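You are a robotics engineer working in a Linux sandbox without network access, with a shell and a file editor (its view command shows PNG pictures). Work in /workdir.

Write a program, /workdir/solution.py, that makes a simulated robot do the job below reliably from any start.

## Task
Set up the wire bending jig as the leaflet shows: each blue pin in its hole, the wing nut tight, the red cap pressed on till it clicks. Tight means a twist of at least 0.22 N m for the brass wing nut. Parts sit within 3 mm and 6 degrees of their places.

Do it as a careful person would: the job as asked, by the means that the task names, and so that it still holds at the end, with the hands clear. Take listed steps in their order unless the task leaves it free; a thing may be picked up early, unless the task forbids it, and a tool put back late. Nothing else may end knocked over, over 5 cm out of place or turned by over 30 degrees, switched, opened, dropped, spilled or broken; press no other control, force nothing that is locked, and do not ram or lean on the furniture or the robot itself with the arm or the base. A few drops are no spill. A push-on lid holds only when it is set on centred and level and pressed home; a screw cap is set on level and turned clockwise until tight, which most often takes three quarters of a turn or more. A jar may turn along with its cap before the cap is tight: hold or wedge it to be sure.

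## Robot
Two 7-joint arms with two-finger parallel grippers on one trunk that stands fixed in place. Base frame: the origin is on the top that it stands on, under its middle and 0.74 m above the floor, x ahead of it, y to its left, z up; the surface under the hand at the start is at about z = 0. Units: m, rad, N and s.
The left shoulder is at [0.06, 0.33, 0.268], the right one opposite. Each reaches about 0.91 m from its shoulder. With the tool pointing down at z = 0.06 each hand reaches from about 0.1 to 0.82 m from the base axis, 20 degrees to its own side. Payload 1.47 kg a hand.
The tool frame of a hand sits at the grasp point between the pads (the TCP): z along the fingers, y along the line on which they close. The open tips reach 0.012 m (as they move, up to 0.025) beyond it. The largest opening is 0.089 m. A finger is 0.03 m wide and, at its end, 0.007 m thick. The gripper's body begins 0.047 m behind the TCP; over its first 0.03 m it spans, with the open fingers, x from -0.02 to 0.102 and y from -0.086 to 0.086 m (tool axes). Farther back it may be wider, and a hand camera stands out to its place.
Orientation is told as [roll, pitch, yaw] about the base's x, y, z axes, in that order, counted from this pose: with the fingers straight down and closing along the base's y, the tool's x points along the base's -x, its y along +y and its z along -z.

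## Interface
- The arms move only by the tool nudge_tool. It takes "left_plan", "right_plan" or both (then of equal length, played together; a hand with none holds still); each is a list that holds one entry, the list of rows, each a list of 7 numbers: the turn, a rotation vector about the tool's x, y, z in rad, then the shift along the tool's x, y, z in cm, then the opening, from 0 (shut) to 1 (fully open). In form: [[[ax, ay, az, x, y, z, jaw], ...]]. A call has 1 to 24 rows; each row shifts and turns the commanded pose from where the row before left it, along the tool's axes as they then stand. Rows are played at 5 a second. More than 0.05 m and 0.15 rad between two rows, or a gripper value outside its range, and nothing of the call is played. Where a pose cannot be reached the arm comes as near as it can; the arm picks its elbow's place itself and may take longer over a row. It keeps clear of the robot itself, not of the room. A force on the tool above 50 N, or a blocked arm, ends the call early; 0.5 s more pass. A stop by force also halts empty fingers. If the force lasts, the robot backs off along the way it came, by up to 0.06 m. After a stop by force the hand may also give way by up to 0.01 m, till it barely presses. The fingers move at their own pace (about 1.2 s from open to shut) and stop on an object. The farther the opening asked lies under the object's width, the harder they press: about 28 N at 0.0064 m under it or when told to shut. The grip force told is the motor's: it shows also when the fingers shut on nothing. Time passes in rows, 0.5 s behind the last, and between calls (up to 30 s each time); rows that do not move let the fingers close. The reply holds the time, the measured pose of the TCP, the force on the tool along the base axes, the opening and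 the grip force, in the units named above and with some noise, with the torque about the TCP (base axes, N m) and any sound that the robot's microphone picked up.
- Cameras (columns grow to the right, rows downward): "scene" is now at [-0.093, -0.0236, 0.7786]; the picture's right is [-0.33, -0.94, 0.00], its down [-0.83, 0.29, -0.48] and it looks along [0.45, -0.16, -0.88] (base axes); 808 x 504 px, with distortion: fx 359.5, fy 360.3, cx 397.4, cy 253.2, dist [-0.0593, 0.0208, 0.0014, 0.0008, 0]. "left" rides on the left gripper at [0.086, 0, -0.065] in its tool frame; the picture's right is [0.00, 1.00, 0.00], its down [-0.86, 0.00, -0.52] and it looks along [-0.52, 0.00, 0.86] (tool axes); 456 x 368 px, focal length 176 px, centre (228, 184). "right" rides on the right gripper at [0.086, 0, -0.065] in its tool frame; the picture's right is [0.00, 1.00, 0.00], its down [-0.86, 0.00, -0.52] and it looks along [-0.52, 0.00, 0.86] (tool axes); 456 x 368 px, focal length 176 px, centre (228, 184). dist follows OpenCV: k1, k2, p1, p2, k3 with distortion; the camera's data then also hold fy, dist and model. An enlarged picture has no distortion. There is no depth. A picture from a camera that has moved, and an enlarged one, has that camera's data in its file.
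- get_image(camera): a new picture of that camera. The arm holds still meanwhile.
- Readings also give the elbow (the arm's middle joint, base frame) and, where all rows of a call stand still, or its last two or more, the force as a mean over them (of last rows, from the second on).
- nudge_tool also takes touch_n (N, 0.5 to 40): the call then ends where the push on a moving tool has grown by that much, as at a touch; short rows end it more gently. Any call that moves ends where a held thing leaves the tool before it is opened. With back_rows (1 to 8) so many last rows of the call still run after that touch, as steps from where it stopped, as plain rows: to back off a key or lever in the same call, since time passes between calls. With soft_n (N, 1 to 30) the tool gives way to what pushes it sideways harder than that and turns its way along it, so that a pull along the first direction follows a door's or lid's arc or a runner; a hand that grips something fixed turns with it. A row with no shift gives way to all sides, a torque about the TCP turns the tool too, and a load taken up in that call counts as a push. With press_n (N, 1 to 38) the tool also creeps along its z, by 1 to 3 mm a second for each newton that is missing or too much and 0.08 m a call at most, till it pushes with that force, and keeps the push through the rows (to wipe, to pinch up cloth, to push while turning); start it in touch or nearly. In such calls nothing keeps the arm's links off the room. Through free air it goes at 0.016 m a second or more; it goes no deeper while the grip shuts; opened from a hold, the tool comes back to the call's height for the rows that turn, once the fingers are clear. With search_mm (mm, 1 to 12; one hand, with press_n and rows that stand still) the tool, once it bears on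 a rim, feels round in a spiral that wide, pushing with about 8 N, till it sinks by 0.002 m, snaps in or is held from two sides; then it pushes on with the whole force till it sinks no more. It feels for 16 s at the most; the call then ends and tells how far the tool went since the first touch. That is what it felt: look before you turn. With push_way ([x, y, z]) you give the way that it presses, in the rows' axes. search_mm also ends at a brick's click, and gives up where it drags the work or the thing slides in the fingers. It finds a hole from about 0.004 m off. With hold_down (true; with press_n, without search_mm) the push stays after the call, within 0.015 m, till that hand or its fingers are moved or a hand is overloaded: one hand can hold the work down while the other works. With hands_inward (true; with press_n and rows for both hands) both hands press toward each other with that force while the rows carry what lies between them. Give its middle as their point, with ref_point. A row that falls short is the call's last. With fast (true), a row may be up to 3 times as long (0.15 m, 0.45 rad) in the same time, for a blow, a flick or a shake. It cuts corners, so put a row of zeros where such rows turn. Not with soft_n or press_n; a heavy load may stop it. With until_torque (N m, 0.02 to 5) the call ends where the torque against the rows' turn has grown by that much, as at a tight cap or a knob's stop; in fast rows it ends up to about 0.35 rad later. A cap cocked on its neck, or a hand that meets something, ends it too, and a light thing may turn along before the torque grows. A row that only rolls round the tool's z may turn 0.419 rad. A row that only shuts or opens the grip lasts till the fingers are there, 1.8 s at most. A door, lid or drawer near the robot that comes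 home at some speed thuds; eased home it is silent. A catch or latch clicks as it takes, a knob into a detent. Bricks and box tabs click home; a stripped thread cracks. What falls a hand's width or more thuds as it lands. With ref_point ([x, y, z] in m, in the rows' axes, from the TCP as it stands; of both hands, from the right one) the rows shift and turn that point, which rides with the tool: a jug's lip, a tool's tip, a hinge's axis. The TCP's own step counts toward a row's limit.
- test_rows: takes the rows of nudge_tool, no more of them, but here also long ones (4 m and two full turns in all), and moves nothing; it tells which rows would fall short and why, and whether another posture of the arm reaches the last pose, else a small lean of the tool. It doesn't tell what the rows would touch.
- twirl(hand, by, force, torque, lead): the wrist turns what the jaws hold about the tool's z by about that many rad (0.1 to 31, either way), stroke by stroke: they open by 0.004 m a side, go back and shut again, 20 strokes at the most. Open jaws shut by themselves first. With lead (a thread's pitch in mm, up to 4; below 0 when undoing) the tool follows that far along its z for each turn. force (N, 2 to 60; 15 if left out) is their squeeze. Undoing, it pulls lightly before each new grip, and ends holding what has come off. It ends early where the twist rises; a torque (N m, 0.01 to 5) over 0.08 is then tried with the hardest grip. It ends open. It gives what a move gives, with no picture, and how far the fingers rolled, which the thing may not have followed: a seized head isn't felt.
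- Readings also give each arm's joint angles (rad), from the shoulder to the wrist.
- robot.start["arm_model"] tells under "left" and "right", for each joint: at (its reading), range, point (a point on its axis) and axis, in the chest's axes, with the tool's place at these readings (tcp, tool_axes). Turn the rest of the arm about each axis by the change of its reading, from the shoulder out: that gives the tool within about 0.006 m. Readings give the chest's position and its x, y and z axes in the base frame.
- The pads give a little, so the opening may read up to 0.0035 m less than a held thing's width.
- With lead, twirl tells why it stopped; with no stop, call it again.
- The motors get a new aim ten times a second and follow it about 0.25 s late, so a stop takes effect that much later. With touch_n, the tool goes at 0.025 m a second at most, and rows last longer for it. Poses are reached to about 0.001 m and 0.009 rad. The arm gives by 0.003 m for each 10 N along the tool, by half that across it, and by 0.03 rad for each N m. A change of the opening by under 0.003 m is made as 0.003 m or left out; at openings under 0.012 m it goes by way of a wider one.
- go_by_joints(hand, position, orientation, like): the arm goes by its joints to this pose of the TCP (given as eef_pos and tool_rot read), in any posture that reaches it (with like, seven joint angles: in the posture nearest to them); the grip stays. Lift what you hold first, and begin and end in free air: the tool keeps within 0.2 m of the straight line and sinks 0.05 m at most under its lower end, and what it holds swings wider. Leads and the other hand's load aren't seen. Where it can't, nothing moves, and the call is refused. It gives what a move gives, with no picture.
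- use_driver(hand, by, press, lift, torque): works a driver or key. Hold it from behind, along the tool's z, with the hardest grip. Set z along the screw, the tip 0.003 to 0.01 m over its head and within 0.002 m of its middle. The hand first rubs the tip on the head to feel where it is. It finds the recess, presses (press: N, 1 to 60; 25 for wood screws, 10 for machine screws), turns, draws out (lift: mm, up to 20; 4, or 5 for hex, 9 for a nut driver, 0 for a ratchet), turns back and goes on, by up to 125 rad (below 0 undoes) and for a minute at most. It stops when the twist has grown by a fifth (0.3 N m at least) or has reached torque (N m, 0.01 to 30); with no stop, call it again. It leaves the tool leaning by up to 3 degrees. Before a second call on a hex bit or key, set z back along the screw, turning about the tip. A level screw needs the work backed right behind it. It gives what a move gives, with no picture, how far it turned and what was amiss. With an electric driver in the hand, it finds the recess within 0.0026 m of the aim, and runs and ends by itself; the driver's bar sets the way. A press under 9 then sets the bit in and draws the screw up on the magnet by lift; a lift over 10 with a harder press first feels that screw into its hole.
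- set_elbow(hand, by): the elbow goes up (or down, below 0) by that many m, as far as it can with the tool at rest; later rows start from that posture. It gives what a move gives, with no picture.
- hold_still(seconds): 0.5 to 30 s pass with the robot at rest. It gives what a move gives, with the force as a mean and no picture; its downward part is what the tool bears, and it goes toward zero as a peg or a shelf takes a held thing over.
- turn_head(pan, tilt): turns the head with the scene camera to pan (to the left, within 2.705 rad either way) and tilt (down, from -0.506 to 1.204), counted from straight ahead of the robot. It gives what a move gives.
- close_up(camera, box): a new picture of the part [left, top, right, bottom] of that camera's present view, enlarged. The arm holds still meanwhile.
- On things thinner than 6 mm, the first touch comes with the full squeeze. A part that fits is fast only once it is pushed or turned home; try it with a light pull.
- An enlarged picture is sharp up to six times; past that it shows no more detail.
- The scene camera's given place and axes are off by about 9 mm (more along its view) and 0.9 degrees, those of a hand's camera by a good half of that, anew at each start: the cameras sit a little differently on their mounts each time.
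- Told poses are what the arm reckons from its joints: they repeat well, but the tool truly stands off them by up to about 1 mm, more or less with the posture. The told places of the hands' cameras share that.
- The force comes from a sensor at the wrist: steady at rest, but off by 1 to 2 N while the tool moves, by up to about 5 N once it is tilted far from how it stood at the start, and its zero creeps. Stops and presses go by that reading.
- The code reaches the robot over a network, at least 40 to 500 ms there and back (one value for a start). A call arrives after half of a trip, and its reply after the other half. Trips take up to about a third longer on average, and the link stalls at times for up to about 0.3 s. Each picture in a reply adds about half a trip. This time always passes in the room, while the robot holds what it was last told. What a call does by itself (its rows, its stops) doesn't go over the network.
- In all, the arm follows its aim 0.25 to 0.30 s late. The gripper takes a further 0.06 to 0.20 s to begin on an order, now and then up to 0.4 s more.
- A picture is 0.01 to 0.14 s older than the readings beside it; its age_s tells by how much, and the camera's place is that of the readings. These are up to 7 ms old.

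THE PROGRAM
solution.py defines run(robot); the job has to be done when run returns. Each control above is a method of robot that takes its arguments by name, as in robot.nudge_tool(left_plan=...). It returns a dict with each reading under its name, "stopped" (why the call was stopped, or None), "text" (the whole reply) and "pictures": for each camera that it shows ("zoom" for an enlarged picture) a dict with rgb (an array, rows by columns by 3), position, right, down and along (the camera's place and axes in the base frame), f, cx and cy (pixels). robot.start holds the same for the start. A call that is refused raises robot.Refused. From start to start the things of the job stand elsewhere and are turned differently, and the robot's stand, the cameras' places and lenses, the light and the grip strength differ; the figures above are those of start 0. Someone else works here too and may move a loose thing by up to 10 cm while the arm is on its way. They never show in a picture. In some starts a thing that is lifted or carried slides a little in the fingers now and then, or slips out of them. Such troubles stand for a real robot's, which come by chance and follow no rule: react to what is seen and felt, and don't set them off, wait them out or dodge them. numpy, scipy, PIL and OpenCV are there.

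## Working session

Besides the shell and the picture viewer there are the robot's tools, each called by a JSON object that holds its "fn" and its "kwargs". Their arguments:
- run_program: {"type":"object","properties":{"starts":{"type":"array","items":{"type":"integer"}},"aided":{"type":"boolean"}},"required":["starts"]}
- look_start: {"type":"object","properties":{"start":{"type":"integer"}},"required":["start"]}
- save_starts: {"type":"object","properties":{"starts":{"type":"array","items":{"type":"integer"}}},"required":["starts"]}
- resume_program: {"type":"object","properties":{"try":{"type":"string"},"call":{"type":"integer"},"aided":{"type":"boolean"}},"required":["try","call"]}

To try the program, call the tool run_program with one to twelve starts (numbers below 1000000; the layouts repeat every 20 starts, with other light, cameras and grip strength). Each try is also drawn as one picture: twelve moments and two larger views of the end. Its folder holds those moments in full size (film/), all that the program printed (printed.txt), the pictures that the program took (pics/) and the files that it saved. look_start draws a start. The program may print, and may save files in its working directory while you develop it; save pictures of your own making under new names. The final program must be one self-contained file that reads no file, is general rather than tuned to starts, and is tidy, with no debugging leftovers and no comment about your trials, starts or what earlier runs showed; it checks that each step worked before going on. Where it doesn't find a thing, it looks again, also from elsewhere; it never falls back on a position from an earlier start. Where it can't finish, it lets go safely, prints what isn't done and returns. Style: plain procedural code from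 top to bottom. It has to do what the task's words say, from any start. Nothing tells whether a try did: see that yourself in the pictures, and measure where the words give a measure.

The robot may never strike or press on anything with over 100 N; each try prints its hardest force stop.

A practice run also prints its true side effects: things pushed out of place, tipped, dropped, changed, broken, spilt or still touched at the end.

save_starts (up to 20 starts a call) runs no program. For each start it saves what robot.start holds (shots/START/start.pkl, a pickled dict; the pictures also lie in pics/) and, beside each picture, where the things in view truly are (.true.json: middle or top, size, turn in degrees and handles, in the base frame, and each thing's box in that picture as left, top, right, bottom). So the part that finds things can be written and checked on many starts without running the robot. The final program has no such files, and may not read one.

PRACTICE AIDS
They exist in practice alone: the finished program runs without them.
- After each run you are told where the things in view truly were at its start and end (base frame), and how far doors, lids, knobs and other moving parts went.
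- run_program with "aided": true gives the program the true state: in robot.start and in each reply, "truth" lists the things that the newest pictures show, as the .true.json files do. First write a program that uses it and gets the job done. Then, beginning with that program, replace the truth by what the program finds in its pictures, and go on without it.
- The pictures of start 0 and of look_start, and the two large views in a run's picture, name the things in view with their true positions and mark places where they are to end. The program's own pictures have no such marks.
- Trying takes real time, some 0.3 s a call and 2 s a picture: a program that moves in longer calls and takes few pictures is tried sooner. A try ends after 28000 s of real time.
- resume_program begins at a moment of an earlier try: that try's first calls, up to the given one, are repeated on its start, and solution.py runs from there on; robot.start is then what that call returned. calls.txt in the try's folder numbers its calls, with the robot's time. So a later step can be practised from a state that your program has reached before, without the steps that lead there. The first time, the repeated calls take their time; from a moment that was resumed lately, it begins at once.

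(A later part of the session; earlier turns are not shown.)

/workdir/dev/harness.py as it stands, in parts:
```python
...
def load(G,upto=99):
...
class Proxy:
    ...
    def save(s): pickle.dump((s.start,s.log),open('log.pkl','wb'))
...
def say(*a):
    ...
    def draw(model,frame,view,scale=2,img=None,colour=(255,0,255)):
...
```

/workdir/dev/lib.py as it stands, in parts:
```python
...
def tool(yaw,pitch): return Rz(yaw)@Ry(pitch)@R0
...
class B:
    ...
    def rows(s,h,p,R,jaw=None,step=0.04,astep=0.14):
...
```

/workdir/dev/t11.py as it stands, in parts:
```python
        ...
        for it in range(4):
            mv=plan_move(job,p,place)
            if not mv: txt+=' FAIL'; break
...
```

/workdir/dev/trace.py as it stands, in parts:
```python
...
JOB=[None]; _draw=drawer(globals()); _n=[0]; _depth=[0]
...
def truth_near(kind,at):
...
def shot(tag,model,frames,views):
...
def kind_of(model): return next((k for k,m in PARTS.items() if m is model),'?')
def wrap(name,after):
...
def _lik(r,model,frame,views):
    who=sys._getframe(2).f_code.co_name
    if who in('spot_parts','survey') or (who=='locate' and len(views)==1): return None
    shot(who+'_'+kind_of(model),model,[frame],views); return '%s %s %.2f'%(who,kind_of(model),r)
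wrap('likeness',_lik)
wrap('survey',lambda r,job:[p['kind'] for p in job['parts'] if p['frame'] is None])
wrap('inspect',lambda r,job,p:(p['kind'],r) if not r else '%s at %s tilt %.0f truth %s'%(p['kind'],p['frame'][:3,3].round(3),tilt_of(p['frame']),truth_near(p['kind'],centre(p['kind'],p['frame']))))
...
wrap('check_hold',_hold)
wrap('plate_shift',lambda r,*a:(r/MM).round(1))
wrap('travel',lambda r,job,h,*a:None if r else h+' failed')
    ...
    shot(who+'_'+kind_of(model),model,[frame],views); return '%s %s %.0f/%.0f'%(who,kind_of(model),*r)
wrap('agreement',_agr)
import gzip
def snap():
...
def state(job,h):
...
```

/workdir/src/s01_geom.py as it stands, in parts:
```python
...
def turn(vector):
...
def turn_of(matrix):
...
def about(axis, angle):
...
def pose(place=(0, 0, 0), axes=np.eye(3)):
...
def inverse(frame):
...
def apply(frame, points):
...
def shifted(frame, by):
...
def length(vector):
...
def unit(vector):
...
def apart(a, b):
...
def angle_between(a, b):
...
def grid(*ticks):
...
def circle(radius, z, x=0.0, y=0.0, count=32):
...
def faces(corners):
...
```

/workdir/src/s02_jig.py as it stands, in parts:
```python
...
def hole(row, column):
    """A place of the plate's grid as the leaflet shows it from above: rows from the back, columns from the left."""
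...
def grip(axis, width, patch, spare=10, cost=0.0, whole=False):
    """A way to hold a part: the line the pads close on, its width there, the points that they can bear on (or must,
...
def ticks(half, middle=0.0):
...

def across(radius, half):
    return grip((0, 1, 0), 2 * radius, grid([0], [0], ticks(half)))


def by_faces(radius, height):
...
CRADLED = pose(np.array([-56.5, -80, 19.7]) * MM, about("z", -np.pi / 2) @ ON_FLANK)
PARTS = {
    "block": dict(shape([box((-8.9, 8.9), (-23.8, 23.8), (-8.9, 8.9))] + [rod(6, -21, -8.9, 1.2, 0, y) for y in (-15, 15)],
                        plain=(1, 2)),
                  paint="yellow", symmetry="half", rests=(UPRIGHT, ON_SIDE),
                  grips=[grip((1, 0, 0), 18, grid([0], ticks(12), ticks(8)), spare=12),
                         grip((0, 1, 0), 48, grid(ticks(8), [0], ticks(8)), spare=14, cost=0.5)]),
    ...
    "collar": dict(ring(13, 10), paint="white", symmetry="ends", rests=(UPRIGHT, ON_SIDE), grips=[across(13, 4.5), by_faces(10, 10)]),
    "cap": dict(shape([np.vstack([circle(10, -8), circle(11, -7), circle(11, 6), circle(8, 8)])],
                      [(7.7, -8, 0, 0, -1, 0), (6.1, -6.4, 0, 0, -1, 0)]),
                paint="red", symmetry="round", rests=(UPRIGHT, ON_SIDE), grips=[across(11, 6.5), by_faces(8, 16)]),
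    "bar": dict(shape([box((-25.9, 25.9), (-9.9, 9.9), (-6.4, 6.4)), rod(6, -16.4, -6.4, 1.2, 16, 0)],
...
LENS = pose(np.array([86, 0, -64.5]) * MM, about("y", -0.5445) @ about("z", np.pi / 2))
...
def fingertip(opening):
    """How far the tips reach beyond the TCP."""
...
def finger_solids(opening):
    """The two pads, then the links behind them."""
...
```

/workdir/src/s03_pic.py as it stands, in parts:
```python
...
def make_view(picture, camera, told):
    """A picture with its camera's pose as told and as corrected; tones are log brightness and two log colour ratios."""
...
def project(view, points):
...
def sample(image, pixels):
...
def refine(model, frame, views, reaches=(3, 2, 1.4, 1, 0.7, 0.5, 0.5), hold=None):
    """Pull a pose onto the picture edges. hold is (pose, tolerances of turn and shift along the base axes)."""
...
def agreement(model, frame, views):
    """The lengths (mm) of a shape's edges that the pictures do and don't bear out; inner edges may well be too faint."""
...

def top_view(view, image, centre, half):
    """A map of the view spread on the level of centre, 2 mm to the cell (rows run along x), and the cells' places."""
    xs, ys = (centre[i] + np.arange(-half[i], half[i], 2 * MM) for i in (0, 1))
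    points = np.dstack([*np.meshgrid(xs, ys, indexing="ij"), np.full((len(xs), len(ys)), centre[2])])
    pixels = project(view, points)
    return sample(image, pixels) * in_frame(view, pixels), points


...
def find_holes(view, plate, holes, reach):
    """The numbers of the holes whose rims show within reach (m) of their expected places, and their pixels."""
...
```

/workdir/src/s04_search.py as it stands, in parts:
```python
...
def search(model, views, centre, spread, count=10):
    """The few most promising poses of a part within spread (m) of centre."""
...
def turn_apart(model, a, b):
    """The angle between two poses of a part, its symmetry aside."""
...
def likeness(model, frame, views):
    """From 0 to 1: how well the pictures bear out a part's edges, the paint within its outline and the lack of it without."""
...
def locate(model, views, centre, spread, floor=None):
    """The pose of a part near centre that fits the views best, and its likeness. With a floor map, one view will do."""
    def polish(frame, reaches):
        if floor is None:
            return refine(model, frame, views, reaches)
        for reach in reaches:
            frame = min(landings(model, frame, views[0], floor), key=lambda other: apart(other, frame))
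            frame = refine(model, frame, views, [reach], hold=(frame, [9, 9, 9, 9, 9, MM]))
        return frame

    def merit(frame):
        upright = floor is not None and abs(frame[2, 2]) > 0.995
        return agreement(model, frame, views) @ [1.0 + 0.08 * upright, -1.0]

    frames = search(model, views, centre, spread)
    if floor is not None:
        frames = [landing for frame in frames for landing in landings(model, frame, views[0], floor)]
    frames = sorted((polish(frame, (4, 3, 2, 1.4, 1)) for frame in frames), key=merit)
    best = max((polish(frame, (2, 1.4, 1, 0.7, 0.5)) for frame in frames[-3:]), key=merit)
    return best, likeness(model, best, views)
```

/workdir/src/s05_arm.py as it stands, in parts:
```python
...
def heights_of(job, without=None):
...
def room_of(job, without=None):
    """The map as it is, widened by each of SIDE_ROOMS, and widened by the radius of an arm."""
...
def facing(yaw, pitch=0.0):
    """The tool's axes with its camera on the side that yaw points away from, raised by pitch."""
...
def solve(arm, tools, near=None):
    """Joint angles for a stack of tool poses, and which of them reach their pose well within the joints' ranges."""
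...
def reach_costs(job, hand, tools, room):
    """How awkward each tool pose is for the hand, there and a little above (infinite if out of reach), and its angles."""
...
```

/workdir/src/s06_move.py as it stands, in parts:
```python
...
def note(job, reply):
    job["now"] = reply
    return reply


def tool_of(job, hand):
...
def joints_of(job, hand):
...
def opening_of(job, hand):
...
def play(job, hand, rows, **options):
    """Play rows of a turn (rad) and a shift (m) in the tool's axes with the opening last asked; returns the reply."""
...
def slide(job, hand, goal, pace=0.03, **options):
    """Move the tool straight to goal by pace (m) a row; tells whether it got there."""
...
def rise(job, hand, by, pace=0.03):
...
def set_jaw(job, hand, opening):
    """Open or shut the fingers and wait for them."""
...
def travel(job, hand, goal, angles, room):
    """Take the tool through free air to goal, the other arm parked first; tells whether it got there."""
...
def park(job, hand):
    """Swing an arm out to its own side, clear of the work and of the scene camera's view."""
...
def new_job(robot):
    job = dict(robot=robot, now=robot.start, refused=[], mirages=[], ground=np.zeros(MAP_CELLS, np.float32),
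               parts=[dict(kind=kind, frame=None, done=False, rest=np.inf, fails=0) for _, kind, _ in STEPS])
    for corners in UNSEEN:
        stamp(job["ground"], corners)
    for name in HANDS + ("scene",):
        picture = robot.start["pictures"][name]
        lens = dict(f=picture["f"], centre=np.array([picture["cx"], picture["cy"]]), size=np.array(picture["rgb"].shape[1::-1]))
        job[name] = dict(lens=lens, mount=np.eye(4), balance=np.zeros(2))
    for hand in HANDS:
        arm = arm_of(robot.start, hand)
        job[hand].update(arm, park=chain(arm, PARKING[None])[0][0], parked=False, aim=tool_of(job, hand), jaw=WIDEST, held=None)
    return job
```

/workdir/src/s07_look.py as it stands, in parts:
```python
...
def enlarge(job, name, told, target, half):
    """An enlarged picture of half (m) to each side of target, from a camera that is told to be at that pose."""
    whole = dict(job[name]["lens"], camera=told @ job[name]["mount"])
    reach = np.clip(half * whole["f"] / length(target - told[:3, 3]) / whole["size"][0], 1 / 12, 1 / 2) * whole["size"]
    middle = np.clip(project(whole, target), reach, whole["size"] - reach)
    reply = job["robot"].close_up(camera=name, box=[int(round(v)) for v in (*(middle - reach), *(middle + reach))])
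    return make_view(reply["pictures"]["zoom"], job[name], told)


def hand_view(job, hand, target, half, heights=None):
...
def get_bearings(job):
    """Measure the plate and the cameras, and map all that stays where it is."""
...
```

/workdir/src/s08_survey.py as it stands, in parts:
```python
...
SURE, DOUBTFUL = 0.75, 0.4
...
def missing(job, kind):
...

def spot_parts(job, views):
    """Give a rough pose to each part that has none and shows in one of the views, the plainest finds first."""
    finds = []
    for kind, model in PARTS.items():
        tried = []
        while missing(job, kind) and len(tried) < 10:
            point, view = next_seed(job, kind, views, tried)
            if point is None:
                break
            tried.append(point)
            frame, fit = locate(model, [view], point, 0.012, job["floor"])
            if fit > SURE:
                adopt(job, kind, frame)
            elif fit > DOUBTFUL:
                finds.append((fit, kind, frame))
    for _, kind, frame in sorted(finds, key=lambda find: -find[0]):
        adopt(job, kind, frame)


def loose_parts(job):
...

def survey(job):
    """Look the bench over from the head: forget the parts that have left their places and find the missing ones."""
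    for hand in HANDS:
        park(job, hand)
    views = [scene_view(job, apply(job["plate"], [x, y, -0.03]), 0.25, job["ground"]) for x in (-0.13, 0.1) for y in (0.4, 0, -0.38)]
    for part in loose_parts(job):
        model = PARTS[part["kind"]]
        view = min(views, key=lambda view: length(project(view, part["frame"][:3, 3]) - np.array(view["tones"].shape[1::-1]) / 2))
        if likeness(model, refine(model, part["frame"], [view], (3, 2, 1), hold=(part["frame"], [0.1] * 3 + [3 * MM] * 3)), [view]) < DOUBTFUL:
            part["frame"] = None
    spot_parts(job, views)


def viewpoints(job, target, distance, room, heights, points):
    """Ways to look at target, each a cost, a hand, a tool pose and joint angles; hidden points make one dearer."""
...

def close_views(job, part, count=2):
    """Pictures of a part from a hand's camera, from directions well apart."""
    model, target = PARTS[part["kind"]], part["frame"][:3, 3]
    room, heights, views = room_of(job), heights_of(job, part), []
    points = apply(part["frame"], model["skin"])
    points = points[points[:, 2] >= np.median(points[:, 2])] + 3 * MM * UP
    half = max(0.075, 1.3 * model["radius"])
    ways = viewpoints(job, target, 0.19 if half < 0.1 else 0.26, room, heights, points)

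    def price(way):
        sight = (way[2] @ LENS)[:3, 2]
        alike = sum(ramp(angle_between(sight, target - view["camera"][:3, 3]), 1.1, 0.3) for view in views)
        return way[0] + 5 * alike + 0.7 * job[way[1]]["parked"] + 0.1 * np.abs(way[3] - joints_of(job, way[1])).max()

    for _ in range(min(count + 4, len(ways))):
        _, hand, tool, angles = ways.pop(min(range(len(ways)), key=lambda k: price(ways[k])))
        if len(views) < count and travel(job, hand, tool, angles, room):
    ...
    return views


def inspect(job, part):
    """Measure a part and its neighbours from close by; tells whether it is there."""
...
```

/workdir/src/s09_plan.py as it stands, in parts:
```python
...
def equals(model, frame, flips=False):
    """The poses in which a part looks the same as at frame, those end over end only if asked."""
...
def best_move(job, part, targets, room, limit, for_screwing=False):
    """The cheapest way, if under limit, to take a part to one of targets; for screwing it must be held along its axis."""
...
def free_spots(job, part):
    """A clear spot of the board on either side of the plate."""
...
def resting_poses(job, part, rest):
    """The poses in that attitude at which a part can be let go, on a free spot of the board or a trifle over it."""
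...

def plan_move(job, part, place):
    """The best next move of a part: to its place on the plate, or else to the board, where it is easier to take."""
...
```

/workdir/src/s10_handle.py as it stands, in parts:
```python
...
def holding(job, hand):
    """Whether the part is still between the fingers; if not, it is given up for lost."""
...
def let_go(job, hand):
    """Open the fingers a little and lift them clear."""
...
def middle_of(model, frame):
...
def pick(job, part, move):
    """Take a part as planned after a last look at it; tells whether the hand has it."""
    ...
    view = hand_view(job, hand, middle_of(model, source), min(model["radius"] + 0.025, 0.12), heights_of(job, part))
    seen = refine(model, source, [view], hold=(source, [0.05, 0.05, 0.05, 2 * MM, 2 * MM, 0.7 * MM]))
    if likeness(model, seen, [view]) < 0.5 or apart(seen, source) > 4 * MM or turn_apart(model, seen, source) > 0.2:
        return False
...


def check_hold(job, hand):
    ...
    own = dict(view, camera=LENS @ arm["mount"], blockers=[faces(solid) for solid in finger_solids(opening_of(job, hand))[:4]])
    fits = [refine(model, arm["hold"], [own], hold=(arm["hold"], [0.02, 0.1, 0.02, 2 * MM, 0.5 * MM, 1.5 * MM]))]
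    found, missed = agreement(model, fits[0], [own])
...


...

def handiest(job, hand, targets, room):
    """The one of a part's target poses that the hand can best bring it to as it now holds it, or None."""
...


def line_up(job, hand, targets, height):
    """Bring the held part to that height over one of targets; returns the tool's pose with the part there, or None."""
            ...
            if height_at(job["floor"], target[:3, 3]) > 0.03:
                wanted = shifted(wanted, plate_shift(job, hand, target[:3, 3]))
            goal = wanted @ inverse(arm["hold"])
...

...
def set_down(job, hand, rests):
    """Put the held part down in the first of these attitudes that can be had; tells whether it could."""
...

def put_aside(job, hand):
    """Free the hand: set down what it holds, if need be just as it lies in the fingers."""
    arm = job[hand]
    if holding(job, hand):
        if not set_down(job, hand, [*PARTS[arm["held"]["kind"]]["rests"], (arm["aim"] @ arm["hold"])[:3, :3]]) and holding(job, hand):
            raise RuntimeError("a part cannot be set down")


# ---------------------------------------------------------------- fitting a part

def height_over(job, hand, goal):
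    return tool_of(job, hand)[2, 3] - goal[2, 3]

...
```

View /workdir/pics/m.png

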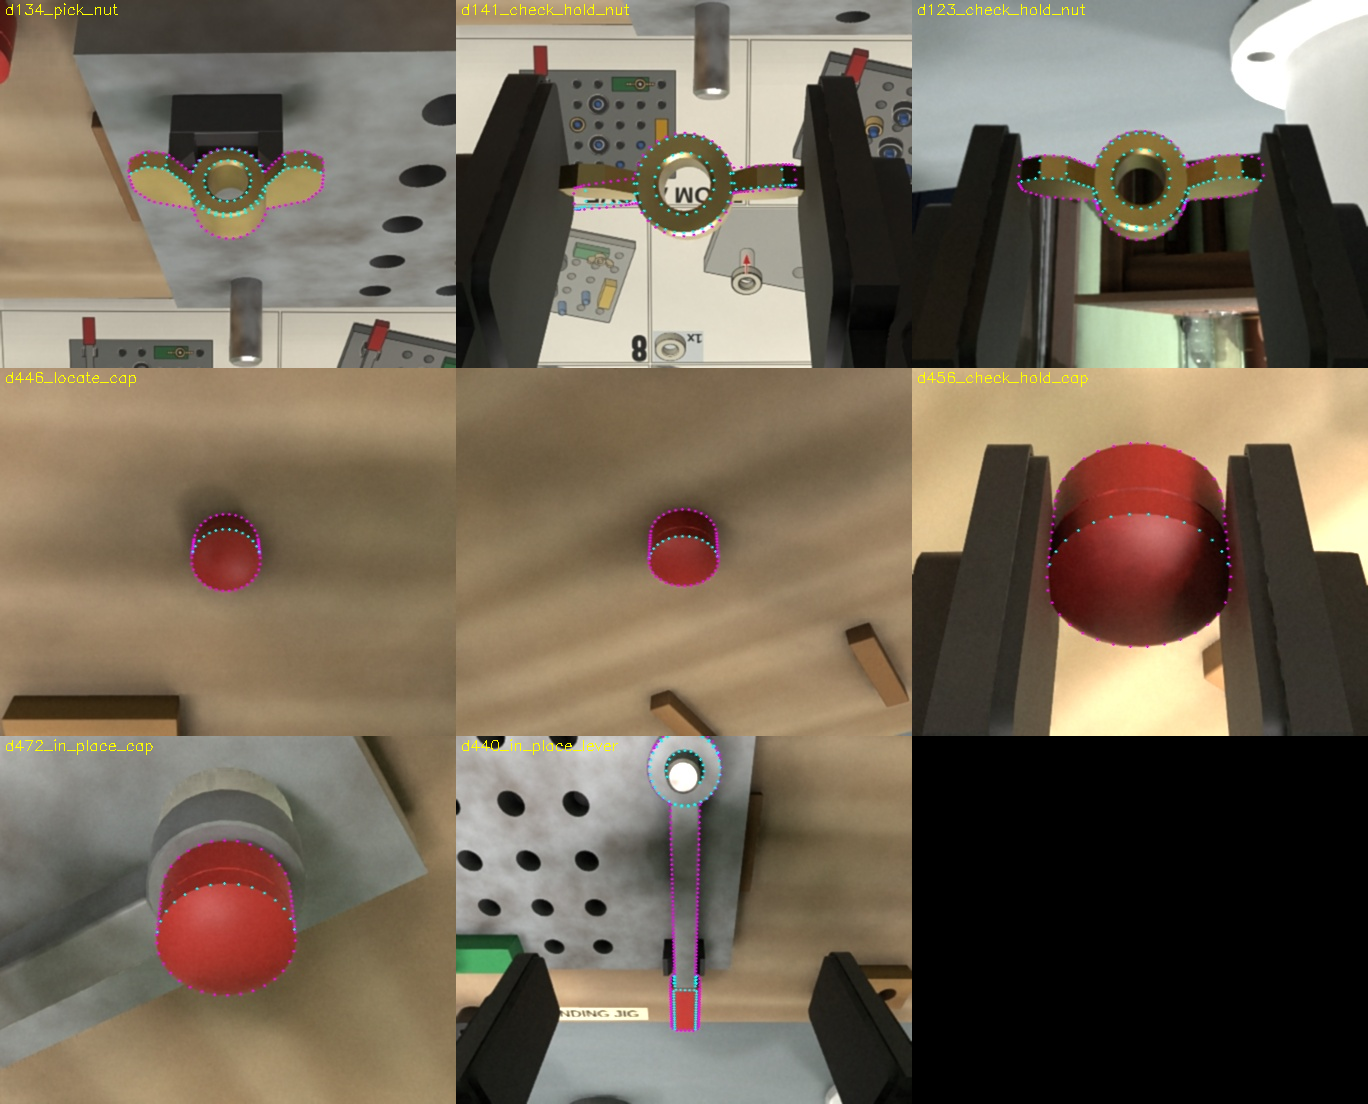

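```bash
cd /workdir; cat > dev/rv.py <<'E'
exec(open('/workdir/dev/off.py').read())
import gzip
def open_run(run):
    d=glob.glob('/workdir/runs/'+run+'*')[0]
    s,log=pickle.load(open(d+'/log.pkl','rb')); job=pickle.load(gzip.open(sorted(glob.glob(d+'/job*.pkz'),key=os.path.getmtime)[0])); return job,log
def view_at(job,log,call):
    n,k,r=log[call-1]; h=k['camera']; job['now']=log[call-2][2]; tool=tool_of(job,h)
    v=make_view(r['pictures']['zoom'],job[h],tool@LENS); v['blockers']=[faces(apply(tool,s)) for s in finger_solids(opening_of(job,h))[:4]]
    v['tool']=tool; v['hand']=h; v['opening']=opening_of(job,h); v['truth']=r.get('truth'); return v
E
cat > dev/t14.py <<'E'
exec(open('/workdir/dev/rv.py').read())
job,log=open_run('022_start36')
calls=[i+1 for i,(n,k,r) in enumerate(log) if n=='close_up' and i>440]
V=[view_at(job,log,c) for c in calls]
out=[]
for c,v in zip(calls,V):
    t=[t for t in v['truth'] if 'cap' in t['name']][0]; C=np.array(t['centre']); F=pose(C)
    if c in (461,): continue
    sight=unit(C-v['camera'][:3,3]); e=unit(sight*[1,1,0]); th=angle_between(sight,-UP)
    side=np.cross(UP,e); up=np.cross(side,sight)*np.sign(np.cross(side,sight)[2])
    s=np.arange(-16,16,0.08)*MM
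    im=sample(v['colours'],project(v,C+s[None,:,None]*side-s[:,None,None]*up))
    im=np.clip((im-10)*140/im.mean(),0,255).astype(np.uint8).copy()
    cv2.putText(im,'%d th %.0f'%(c,np.degrees(th)),(4,14),0,0.5,(255,255,0),1)
    for k in range(-15,16): cv2.line(im,(197,int(200-k/0.08)),(203+6*(k%5==0),int(200-k/0.08)),(0,255,255),1)
    out.append(im)
cv2.imwrite('pics/m.png',np.vstack([np.hstack(out[:3]),np.hstack(out[3:6])])[...,::-1])
E
python dev/t14.py
```

```text
(no output)
```

View /workdir/pics/m.png

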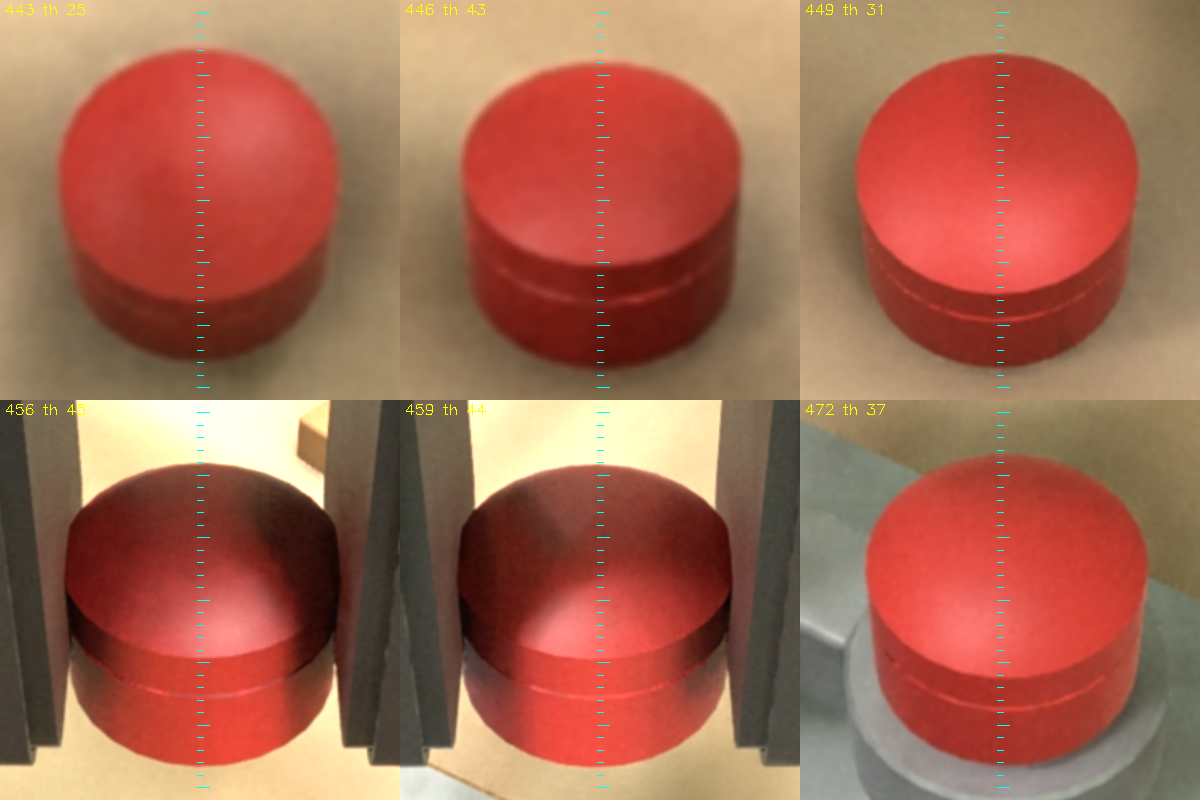

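```bash
cd /workdir; python - <<'E'
p='src/s02_jig.py'; s=open(p).read()
s=s.replace("[circle(10, -8), circle(11, -7), circle(11, 6), circle(8, 8)]","[circle(10.6, -8), circle(11, -7.6), circle(11, 4.2), circle(7.5, 6.4), circle(3, 7.8)]")
s=s.replace("grips=[across(11, 6.5), by_faces(8, 16)]","grips=[across(11, 5.7, -1.8), by_faces(3, 16)]")
s=s.replace('''def across(radius, half):
    return grip((0, 1, 0), 2 * radius, grid([0], [0], ticks(half)))''','''def across(radius, half, middle=0.0):
    return grip((0, 1, 0), 2 * radius, grid([0], [0], ticks(half, middle)))''')
open(p,'w').write(s)
E
cat > dev/t15.py <<'E'
exec(open('/workdir/dev/rv.py').read())
job,log=open_run('022_start30'); m=PARTS['nut']
v=view_at(job,log,141); F=shifted(job['plate']@CRADLED,[0,0,0.055-0.001]); T=v['tool']; H=inverse(T)@F
own=dict(v,camera=LENS@job['right']['mount'],blockers=[faces(s) for s in finger_solids(v['opening'])[:4]])
ims=[draw(m,H,own,1)]; print(H[:3,3]/MM,agreement(m,H,[own]))
for reaches in ((3,2,1.4,1,.7,.5,.5),(1.5,1,.7,.5,.5)):
    f=refine(m,H,[own],reaches,hold=(H,[0.02, 0.1, 0.02, 2 * MM, 0.5 * MM, 1.5 * MM])); print(f[:3,3]/MM,agreement(m,f,[own])); ims.append(draw(m,f,own,1))
cv2.imwrite('pics/m.png',cv2.resize(np.vstack([i[110:260,80:380] for i in ims]),None,fx=2.5,fy=2.5,interpolation=cv2.INTER_CUBIC)[...,::-1])
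E
python dev/t15.py
```

```text
[-10.564   0.655  23.876] [92.682 45.283]
[-10.965  -0.142  25.456] [81.909 47.198]
[-10.613   0.011  24.169] [144.939   8.898]
```

View /workdir/pics/m.png

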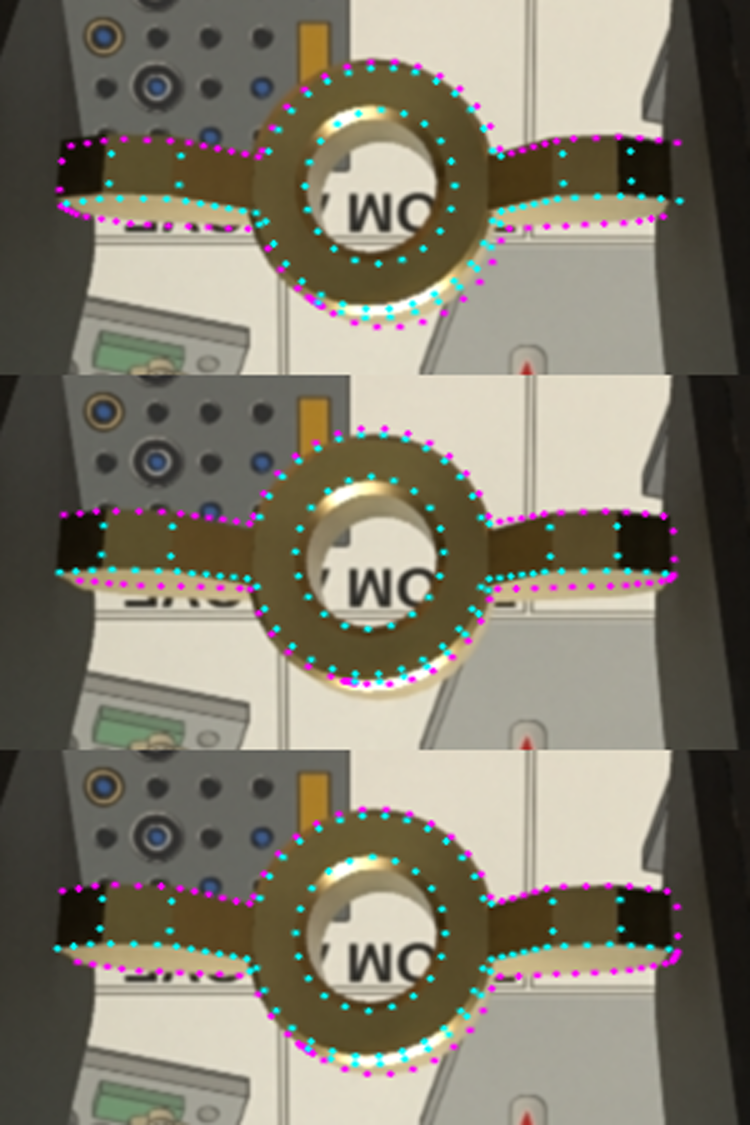

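```bash
cd /workdir; python - <<'E'
import pickle
s,log=pickle.load(open('runs/022_start36/log.pkl','rb'))
for n,k,r in log:
    if isinstance(r,dict) and 'heard' in r.get('text',''): print(n,[(x,r[x]) for x in r if 'hear' in x or 'sound' in x],[l for l in r['text'].split('\n') if 'heard' in l])
E
python - <<'E'
p='/workdir/src/s03_pic.py'; s=open(p).read()
s=s.replace('''def top_view(''','''def settle(model, frame, views, tolerances):
    """The best of several fits that start at or near frame and keep to it within tolerances, and the share of its edges borne out."""
    nudges = np.vstack([np.eye(6), -np.eye(6)]) * np.minimum(tolerances, [0.1] * 3 + [1.5 * MM] * 3)
    starts = [frame] + [pose(frame[:3, 3] + nudge[3:], turn(nudge[:3]) @ frame[:3, :3]) for nudge in nudges]
    fits = [refine(model, start, views, (1.4, 1, 0.7, 0.5), (frame, tolerances)) for start in starts]
    fits.append(refine(model, frame, views, hold=(frame, tolerances)))
    lengths = np.array([agreement(model, fit, views) for fit in fits])
    best = (lengths @ [1, -1]).argmax()
    return fits[best], lengths[best, 0] / max(lengths[best].sum(), 30.0)


def top_view(''')
open(p,'w').write(s)

p='/workdir/src/s04_search.py'; s=open(p).read()
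s=s.replace('''    return best, likeness(model, best, views)''','''    if floor is None:
        best = settle(model, best, views, [1.0] * 3 + [0.02] * 3)[0]
    return best, likeness(model, best, views)''')
open(p,'w').write(s)

p='/workdir/src/s06_move.py'; s=open(p).read()
s=s.replace('''    job["now"] = reply
    return reply''','''    job["now"] = reply
    job["snaps"] += "snap" in reply["text"].partition("heard:")[2].partition("\\n")[0]
    return reply''')
s=s.replace("refused=[], mirages=[], ","refused=[], mirages=[], snaps=0, ")
open(p,'w').write(s)

p='/workdir/src/s08_survey.py'; s=open(p).read()
s=s.replace('''def close_views(''','''def sweep(job, kind):
    """Search the bench with the hands' cameras, the places hidden from the head first, until a part of that kind shows."""
    spots = [(-0.2, 0.33), (-0.2, -0.33), (0.15, 0.33), (0.15, 0), (0, 0), (-0.02, 0.3), (-0.02, -0.3), (-0.2, 0), (0.15, -0.33),
             (-0.1, 0.55), (0.1, 0.55), (-0.1, -0.55), (0.1, -0.55), (-0.34, 0.15), (-0.34, -0.15)]
    room, wanted = room_of(job), len(missing(job, kind))
    for x, y in spots:
        target = apply(job["plate"], [x, y, -0.02])
        ways = viewpoints(job, target, 0.3, room, job["ground"], target + grid([-0.08, 0.08], [-0.08, 0.08], [0.01]))
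        for _, hand, tool, angles in sorted(ways, key=lambda way: way[0] - 3 * (way[2] @ LENS)[2, 2] ** 2)[:3]:
            if len(missing(job, kind)) == wanted and travel(job, hand, tool, angles, room):
                set_jaw(job, hand, WIDEST)
                spot_parts(job, [hand_view(job, hand, target, 0.2, job["ground"])], SURE - 0.15)
                break


def close_views(''')
s=s.replace('''def spot_parts(job, views):''','''def spot_parts(job, views, least=DOUBTFUL):''').replace("elif fit > DOUBTFUL:","elif fit > least:")
s=s.replace('''def survey(job):''','''def survey(job, least=DOUBTFUL):''').replace("    spot_parts(job, views)\n","    spot_parts(job, views, least)\n")
open(p,'w').write(s)

p='/workdir/src/s09_plan.py'; s=open(p).read()
a=s.index('def plan_move')
s=s[:a]+'''def plan_move(job, part, place=None):
    """The best next move of a part: to its place on the plate if one is given, or else to where it is easier to take."""
    model, room = PARTS[part["kind"]], room_of(job, part)
    rests = [resting_poses(job, part, rest) for rest in model["rests"]]
    for limit in (1.2, 2.5, 4, 6, 9, 14, 25):
        move = place is not None and best_move(job, part, equals(model, job["plate"] @ place, True), room, limit, part["kind"] == "nut")
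        if move:
            return dict(move, rest=None)
        for rank, frames in enumerate(rests):
            spare = limit - 2.5 - 4 * rank
            move = rank < part["rest"] and spare > 0 and len(frames) and best_move(job, part, frames, room, spare)
            if move:
                return dict(move, rest=rank)
    return None
'''
open(p,'w').write(s)

p='/workdir/src/s10_handle.py'; s=open(p).read()
s=s.replace('''    seen = refine(model, source, [view], hold=(source, [0.05, 0.05, 0.05, 2 * MM, 2 * MM, 0.7 * MM]))
''','''    seen = settle(model, source, [view], [0.05, 0.05, 0.05, 2 * MM, 2 * MM, 0.7 * MM])[0]
''')
a=s.index('    fits = [refine(model, arm["hold"]'); b=s.index('def handiest')
s=s[:a]+'''    seen, share = settle(model, arm["hold"], [own], [0.02, 0.1, 0.02, 2 * MM, 0.5 * MM, 1.5 * MM])
    if share < 0.8:
        for guess in inverse(tool) @ np.array(search(model, [view], apply(tool, arm["hold"][:3, 3]), 0.014)):
            guess = refine(model, guess, [own], (4, 3, 2, 1.4, 1))
            other, its_share = settle(model, guess, [own], [0.3] * 3 + [8 * MM] * 3)
            its_share -= 0.03 + 0.1 * turn_apart(model, other, arm["hold"]) + 5 * apart(other, arm["hold"])
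            seen, share = (other, its_share) if its_share > share else (seen, share)
    if share > 0.55:
        arm["hold"] = seen
    return holding(job, hand) and share > 0.55


def plate_shift(job, hand, target):
    """The small motion that takes the plate from its mapped pose to where the hand sees it in its present posture."""
    view = hand_view(job, hand, (target + apply(job["plate"], hole(2, 2))) / 2, 0.12, heights_of(job))
    numbers, pixels = find_holes(view, job["plate"], HOLES, 3.5 * MM)

    def misses(x):
        holes = apply(job["plate"] @ pose(x[:3], about("z", x[3])), HOLES[numbers])
        return np.r_[(project(view, holes) - pixels).ravel(), x * [200, 200, 200, 40]]

    x = least_squares(misses, np.zeros(4), loss="soft_l1", f_scale=0.3, x_scale=MM).x if len(numbers) > 4 else np.zeros(4)
    return job["plate"] @ pose(x[:3], about("z", x[3])) @ inverse(job["plate"])


'''+s[b:]
s=s.replace("wanted = shifted(wanted, plate_shift(job, hand, target[:3, 3]))","wanted = plate_shift(job, hand, target[:3, 3]) @ wanted")
a=s.index('def put_aside')
s=s[:a]+'''def put_aside(job, hand):
    """Free the hand: set down what it holds, if need be just as it lies in the fingers or on whatever is under it."""
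    arm = job[hand]
    if holding(job, hand) and not set_down(job, hand, [*PARTS[arm["held"]["kind"]]["rests"], (arm["aim"] @ arm["hold"])[:3, :3]]):
        if holding(job, hand):
            room = room_of(job)
            spot = min(free_spots(job, arm["held"]), key=lambda spot: length(spot - arm["points"][0]))
            over = pose(spot + 0.09 * UP, facing(np.arctan2(*(spot - arm["points"][0])[1::-1])))
            travel(job, hand, over, solve(arm, over[None])[0][0], room)
            slide(job, hand, pose(arm["aim"][:3, 3] * [1, 1, 0], arm["aim"][:3, :3]), 0.005, touch_n=4)
        let_go(job, hand)
'''
open(p,'w').write(s)
E
git mv 2>/dev/null; mv src/s11_run.py src/s12_run.py
cat > src/s11_fit.py <<'E'


# ---------------------------------------------------------------- fitting a part

TIGHT = 0.3
WRIST_END = 2.2


def height_over(job, hand, goal):
    return tool_of(job, hand)[2, 3] - goal[2, 3]


def downhill(job, hand):
    """The way to push so that the tool goes straight down: under load the arm gives outward as well as upward."""
    return unit(0.2 * unit((job[hand]["points"][0] - job[hand]["aim"][:3, 3]) * [1, 1, 0]) - UP)


def press(job, hand, force, rows, way=-UP, **options):
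    """Push down with that force for so many rows."""
    play(job, hand, np.zeros((rows, 6)), press_n=force, push_way=(way @ job[hand]["aim"][:3, :3]).tolist(), **options)
    job[hand]["aim"] = tool_of(job, hand)


def insert(job, hand, targets, short=0.0):
    """Lower the held part into its place, or to short (m) over it; returns the tool's pose with the part home, or None."""
    for _ in range(3):
        goal = line_up(job, hand, targets, 0.04)
        if goal is None:
            return None
        slide(job, hand, shifted(goal, -2 * MM * UP), 0.003, touch_n=8)
        if holding(job, hand) and height_over(job, hand, goal) > short + 3 * MM:
            press(job, hand, 10, 3, search_mm=3)
        if holding(job, hand) and height_over(job, hand, goal) < short + 3 * MM:
            return goal
        rise(job, hand, 0.055 - height_over(job, hand, goal), 0.005)
    return None


def winding(arm, angles):
    """The angle of the wrist's last joint, counted clockwise as seen from behind the tool."""
    return angles[..., 6] * np.sign(arm["axes"][6] @ arm["tool"][:3, 2])


def twist(job, hand, centre, angle, step=0.14, **options):
    """Turn the tool clockwise about the vertical through centre; tells whether it went all the way."""
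    count = int(np.ceil(abs(angle) / step))
    turning = pose(centre, about("z", -angle / count)) @ pose(-centre)
    row = inverse(job[hand]["aim"]) @ turning @ job[hand]["aim"]
    stopped = play(job, hand, [[*turn_of(row[:3, :3]), *row[:3, 3].round(6)]] * count, **options)["stopped"]
    job[hand]["aim"] = tool_of(job, hand) if stopped or "press_n" in options else np.linalg.matrix_power(turning, count) @ job[hand]["aim"]
    return not stopped


def start_nut(job, hand, seat):
    """Set the held nut on the stud with the wrist wound back, turn it into the thread and let go; tells whether it got there."""
    arm = job[hand]
    wound = winding(arm, solve(arm, (seat @ inverse(arm["hold"]))[None])[0][0])
    goal = insert(job, hand, (seat @ pose(axes=about("z", wound + WRIST_END)))[None], 8 * MM)
    if goal is not None:
        for _ in range(2):
            twist(job, hand, (goal @ arm["hold"])[:3, 3], WRIST_END, press_n=4, until_torque=TIGHT)
        let_go(job, hand)
    return goal is not None


def screw_down(job, part, seat):
    """Turn the nut on the stud by its hub, half a turn at a time, until it resists twice; tells whether it did."""
    grip, room = PARTS["nut"]["grips"][0], room_of(job)
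    wings = pose(seat[:3, 3], about("z", np.arctan2(*part["frame"][1::-1, 0])))
    tools = equals(PARTS["nut"], wings) @ pose((fingertip(grip["width"]) - 3.5 * MM) * UP, DOWNWARD)
    ways = []
    for hand in HANDS:
        costs, angles = reach_costs(job, hand, shifted(tools, 0.05 * UP), room)
        costs += np.abs(winding(job[hand], angles) - WRIST_END + np.pi / 2) + 3 * job[hand]["parked"]
        ways += [(cost, hand, tool, posture) for cost, tool, posture in zip(costs, tools, angles)]
    _, hand, tool, angles = min(ways, key=lambda way: way[0])
    if not travel(job, hand, shifted(tool, 0.05 * UP), angles, room):
        return False
    arm, tool, resisted = job[hand], plate_shift(job, hand, seat[:3, 3]) @ tool, 0
    centre, arm["release"] = tool[:3, 3], 52 * MM
    set_jaw(job, hand, arm["release"])
    if not (slide(job, hand, shifted(tool, 0.04 * UP)) and slide(job, hand, tool, 0.005, touch_n=6)):
        resisted = -1
    for _ in range(24):
        if resisted in (-1, 2):
            break
        set_jaw(job, hand, 0.0)
        stroke = np.clip(WRIST_END - winding(arm, joints_of(job, hand)), 0.6, 3.3)
        free = twist(job, hand, centre, min(stroke, 0.6) if resisted else stroke, 0.03 if resisted else 0.14, until_torque=TIGHT)
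        say('   stroke', state(job, hand), truth_near('nut', seat[:3, 3] + [0, 0, 0.0045]))
        resisted = -1 if opening_of(job, hand) < 10 * MM else 0 if free else resisted + 1
        set_jaw(job, hand, arm["release"])
        arm["aim"] = tool_of(job, hand)
        slide(job, hand, pose(centre, about("z", np.arctan2(*arm["aim"][1::-1, 1]) - np.pi / 2) @ DOWNWARD))
        if resisted < 2 and winding(arm, joints_of(job, hand)) > WRIST_END - 0.3:
            twist(job, hand, centre, -np.pi, 0.4)
    part["frame"] = pose(seat[:3, 3], arm["aim"][:3, :3] @ DOWNWARD)
    let_go(job, hand)
    return resisted == 2


def start_cap(job, hand, seat):
    """Set the held cap on the post, press as hard as the grip bears and let go; tells whether it got there."""
    goal = insert(job, hand, equals(PARTS["cap"], seat), 5 * MM)
    if goal is not None:
        press(job, hand, 16, 8, downhill(job, hand))
        let_go(job, hand)
    return goal is not None


def press_home(job, seat):
    """Press the cap on the post with the shut fingertips, ever harder, until it snaps on; tells whether it did."""
    room, heard = room_of(job), job["snaps"]
    tools = pose(seat[:3, 3] + (8 * MM + fingertip(0.0)) * UP, facing(np.radians(np.arange(0, 360, 45))))
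    ways = []
    for hand in HANDS:
        costs, angles = reach_costs(job, hand, shifted(tools, 0.04 * UP), room)
        costs += 3 * job[hand]["parked"] + 0.2 * np.abs(angles - joints_of(job, hand)).max(1)
        ways += [(cost, hand, tool, posture) for cost, tool, posture in zip(costs, tools, angles)]
    _, hand, tool, angles = min(ways, key=lambda way: way[0])
    if not travel(job, hand, shifted(tool, 0.04 * UP), angles, room):
        return False
    set_jaw(job, hand, 0.0)
    slide(job, hand, shifted(tool, -2 * MM * UP), 0.004, touch_n=5)
    for force in (20, 30, 38):
        if job["snaps"] == heard:
            press(job, hand, force, 8, downhill(job, hand))
            say('   press', force, state(job, hand), height_over(job, hand, tool) / MM)
    for _ in range(8):
        if job["snaps"] == heard and job["now"][hand + "_contact_force"][2] < 46:
            play(job, hand, [[0, 0, 0, *MM * downhill(job, hand) @ job[hand]["aim"][:3, :3]], [0] * 6])
            say('   push', state(job, hand), height_over(job, hand, tool) / MM)
    job[hand]["aim"] = tool_of(job, hand)
    rise(job, hand, 0.06, 0.01)
    return job["snaps"] > heard


def sits_at(model, frame, seat, above=2.5 * MM):
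    """Whether a pose is that of a part at its seat, or at most that far above it."""
    offset = frame[:3, 3] - seat[:3, 3]
    return length(offset[:2]) < 2.5 * MM and -2.5 * MM < offset[2] < above and turn_apart(model, frame, seat) < 0.1


def shows_at(job, hand, part, seat):
    """Whether the hand's camera, from where it is, shows a part at that seat."""
    model = PARTS[part["kind"]]
    set_jaw(job, hand, WIDEST)
    view = hand_view(job, hand, middle_of(model, seat), min(model["radius"] + 0.025, 0.12), heights_of(job, part))
    seen, share = settle(model, seat, [view], [0.03, 0.03, 0.1, MM, MM, 2 * MM])
    return share > 0.6 and sits_at(model, seen, seat)


def fit(job, hand, seat):
    """Bring the held part to its seat and let go; tells whether it is seen to need nothing more."""
    part, heard = job[hand]["held"], job["snaps"]
    model = PARTS[part["kind"]]
    if part["kind"] == "nut":
        start_nut(job, hand, seat)
    elif part["kind"] == "cap":
        if start_cap(job, hand, seat) and job["snaps"] > heard:
            return shows_at(job, hand, part, seat)
    elif insert(job, hand, equals(model, seat, True)) is not None:
        let_go(job, hand)
        return shows_at(job, hand, part, seat)
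    put_aside(job, hand)
    return False


def finish(job, part, seat):
    """For a part that was just measured: None unless it is at or over its seat, else whether it could be made fast there."""
    model = PARTS[part["kind"]]
    if part["kind"] == "nut" and sits_at(dict(symmetry="round"), part["frame"], seat, 10 * MM):
        return screw_down(job, part, seat) and inspect(job, part) and sits_at(dict(symmetry="round"), part["frame"], seat, 1.5 * MM)
    if part["kind"] == "cap" and sits_at(dict(symmetry="ends"), part["frame"], seat, 6 * MM) and part["frame"][2, 2] > 0:
        snapped = press_home(job, seat)
        return inspect(job, part) and sits_at(model, part["frame"], seat, 2.5 * MM if snapped else 0.8 * MM)
    return sits_at(model, part["frame"], seat) or None
E
cat > src/s12_run.py <<'E'


# ---------------------------------------------------------------- the job

def spares_of(job, kind):
    return [part for part in loose_parts(job) if part["kind"] == kind]


def look_for(job, kind, thoroughly):
    """Find a part of that kind from the head, and failing that with the hands."""
    survey(job, SURE - 0.15 if thoroughly else DOUBTFUL)
    if not spares_of(job, kind):
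        sweep(job, kind)
    if not spares_of(job, kind):
        job["mirages"].clear()


def shift_part(job, part, move):
    """Take a part and set it down as planned."""
    if pick(job, part, move):
        set_down(job, move["hand"], PARTS[part["kind"]]["rests"][move["rest"]:])
        put_aside(job, move["hand"])


def make_room(job, part):
    """Move the nearest neighbour of a part that cannot be taken out of the way; tells whether there was one to move."""
    for other in sorted(loose_parts(job), key=lambda other: apart(other["frame"], part["frame"]))[1:3]:
        if apart(other["frame"], part["frame"]) < 0.07 and inspect(job, other):
            move = plan_move(job, other)
            if move is not None:
                shift_part(job, other, move)
                return True
    return False


def do_step(job, kind, seat):
    """Fit one part of that kind at its seat; tells whether it is there."""
    searches, job["refused"] = 0, []
    for _ in range(18):
        if not spares_of(job, kind):
            look_for(job, kind, searches % 3 > 0)
            searches += 1
            continue
        part = min(spares_of(job, kind), key=lambda part: (apart(part["frame"], seat) > 0.01, part["fails"], part["rest"], -abs(part["frame"][2, 2])))
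        if not inspect(job, part):
            continue
        done = finish(job, part, seat)
        if done is None:
            move = plan_move(job, part, seat)
            if move is None:
                part["fails"], part["rest"] = part["fails"] + 1, np.inf
                make_room(job, part)
            elif move["rest"] is not None:
                shift_part(job, part, move)
            elif pick(job, part, move):
                done = fit(job, move["hand"], seat)
            else:
                part["fails"] += 1
        if done:
            part["done"], part["frame"] = True, part["frame"] if kind == "nut" else seat
            return True
    return False
E
python - <<'E'
p='/workdir/src/s09_plan.py'; s=open(p).read()
s=s.replace('def plan_move(job, part, place=None):','def plan_move(job, part, seat=None):').replace('to its place on the plate if one is given','to its seat on the plate if one is given')
s=s.replace('move = place is not None and best_move(job, part, equals(model, job["plate"] @ place, True)','move = seat is not None and best_move(job, part, equals(model, seat, True)')
open(p,'w').write(s)
p='/workdir/dev/t11.py'; s=open(p).read()
s=s.replace("plan_move(job,p,place)","plan_move(job,p,job['plate']@place)"); open(p,'w').write(s)
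p='/workdir/dev/trace.py'; s=open(p).read()
s=s.replace("wrap('plate_shift',lambda r,*a:(r/MM).round(1))","wrap('plate_shift',lambda r,job,h,t:'%s %.2f'%(((apply(r,t)-t)/MM).round(1),np.degrees(turn_of(r[:3,:3])[2])))")
s=s.replace("wrap('agreement',_agr)","""def _set(r,model,frame,views,tol):
    who=sys._getframe(2).f_code.co_name
    if who=='locate' or (who=='check_hold' and tol[0]>0.1 ): return None
    shot(who+'_'+kind_of(model),model,[r[0]],views); return '%s %s %.2f d%s a%.1f'%(who,kind_of(model),r[1],((r[0]-frame)[:3,3]/MM).round(1),np.degrees(turn_apart(model,r[0],frame)))
wrap('settle',_set)
for _f in ('screw_down','press_home','make_room','sweep','finish'): wrap(_f,lambda r,*a:r)""")
s=s.replace("if who in('spot_parts','survey') or","if who in('spot_parts','survey','pick') or").replace("wrap('survey',lambda r,job:","wrap('survey',lambda r,job,*a:")
open(p,'w').write(s)
E
cat > solution.py <<'E'
import sys; sys.path.insert(0,'/workdir/dev')
from harness import *
load(globals())
exec(open('/workdir/dev/trace.py').read())
def run(robot):
    robot=Proxy(robot); job=new_job(robot); JOB[0]=job
    try:
        get_bearings(job); survey(job)
        for name,kind,place in STEPS:
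            if kind not in('bar','nut','collar','lever','cap'): continue
            snap(); say('==',name)
            do_step(job,kind,job['plate']@place)
        for h in HANDS: park(job,h)
    finally:
        robot.save()
E
python -c "
exec(open('/workdir/dev/off.py').read()); exec(open('/workdir/dev/trace.py').read())"
```

```text
nudge_tool [('heard', 'snap')] ['heard: snap']
nudge_tool [('heard', 'pop')] ['heard: pop']
```

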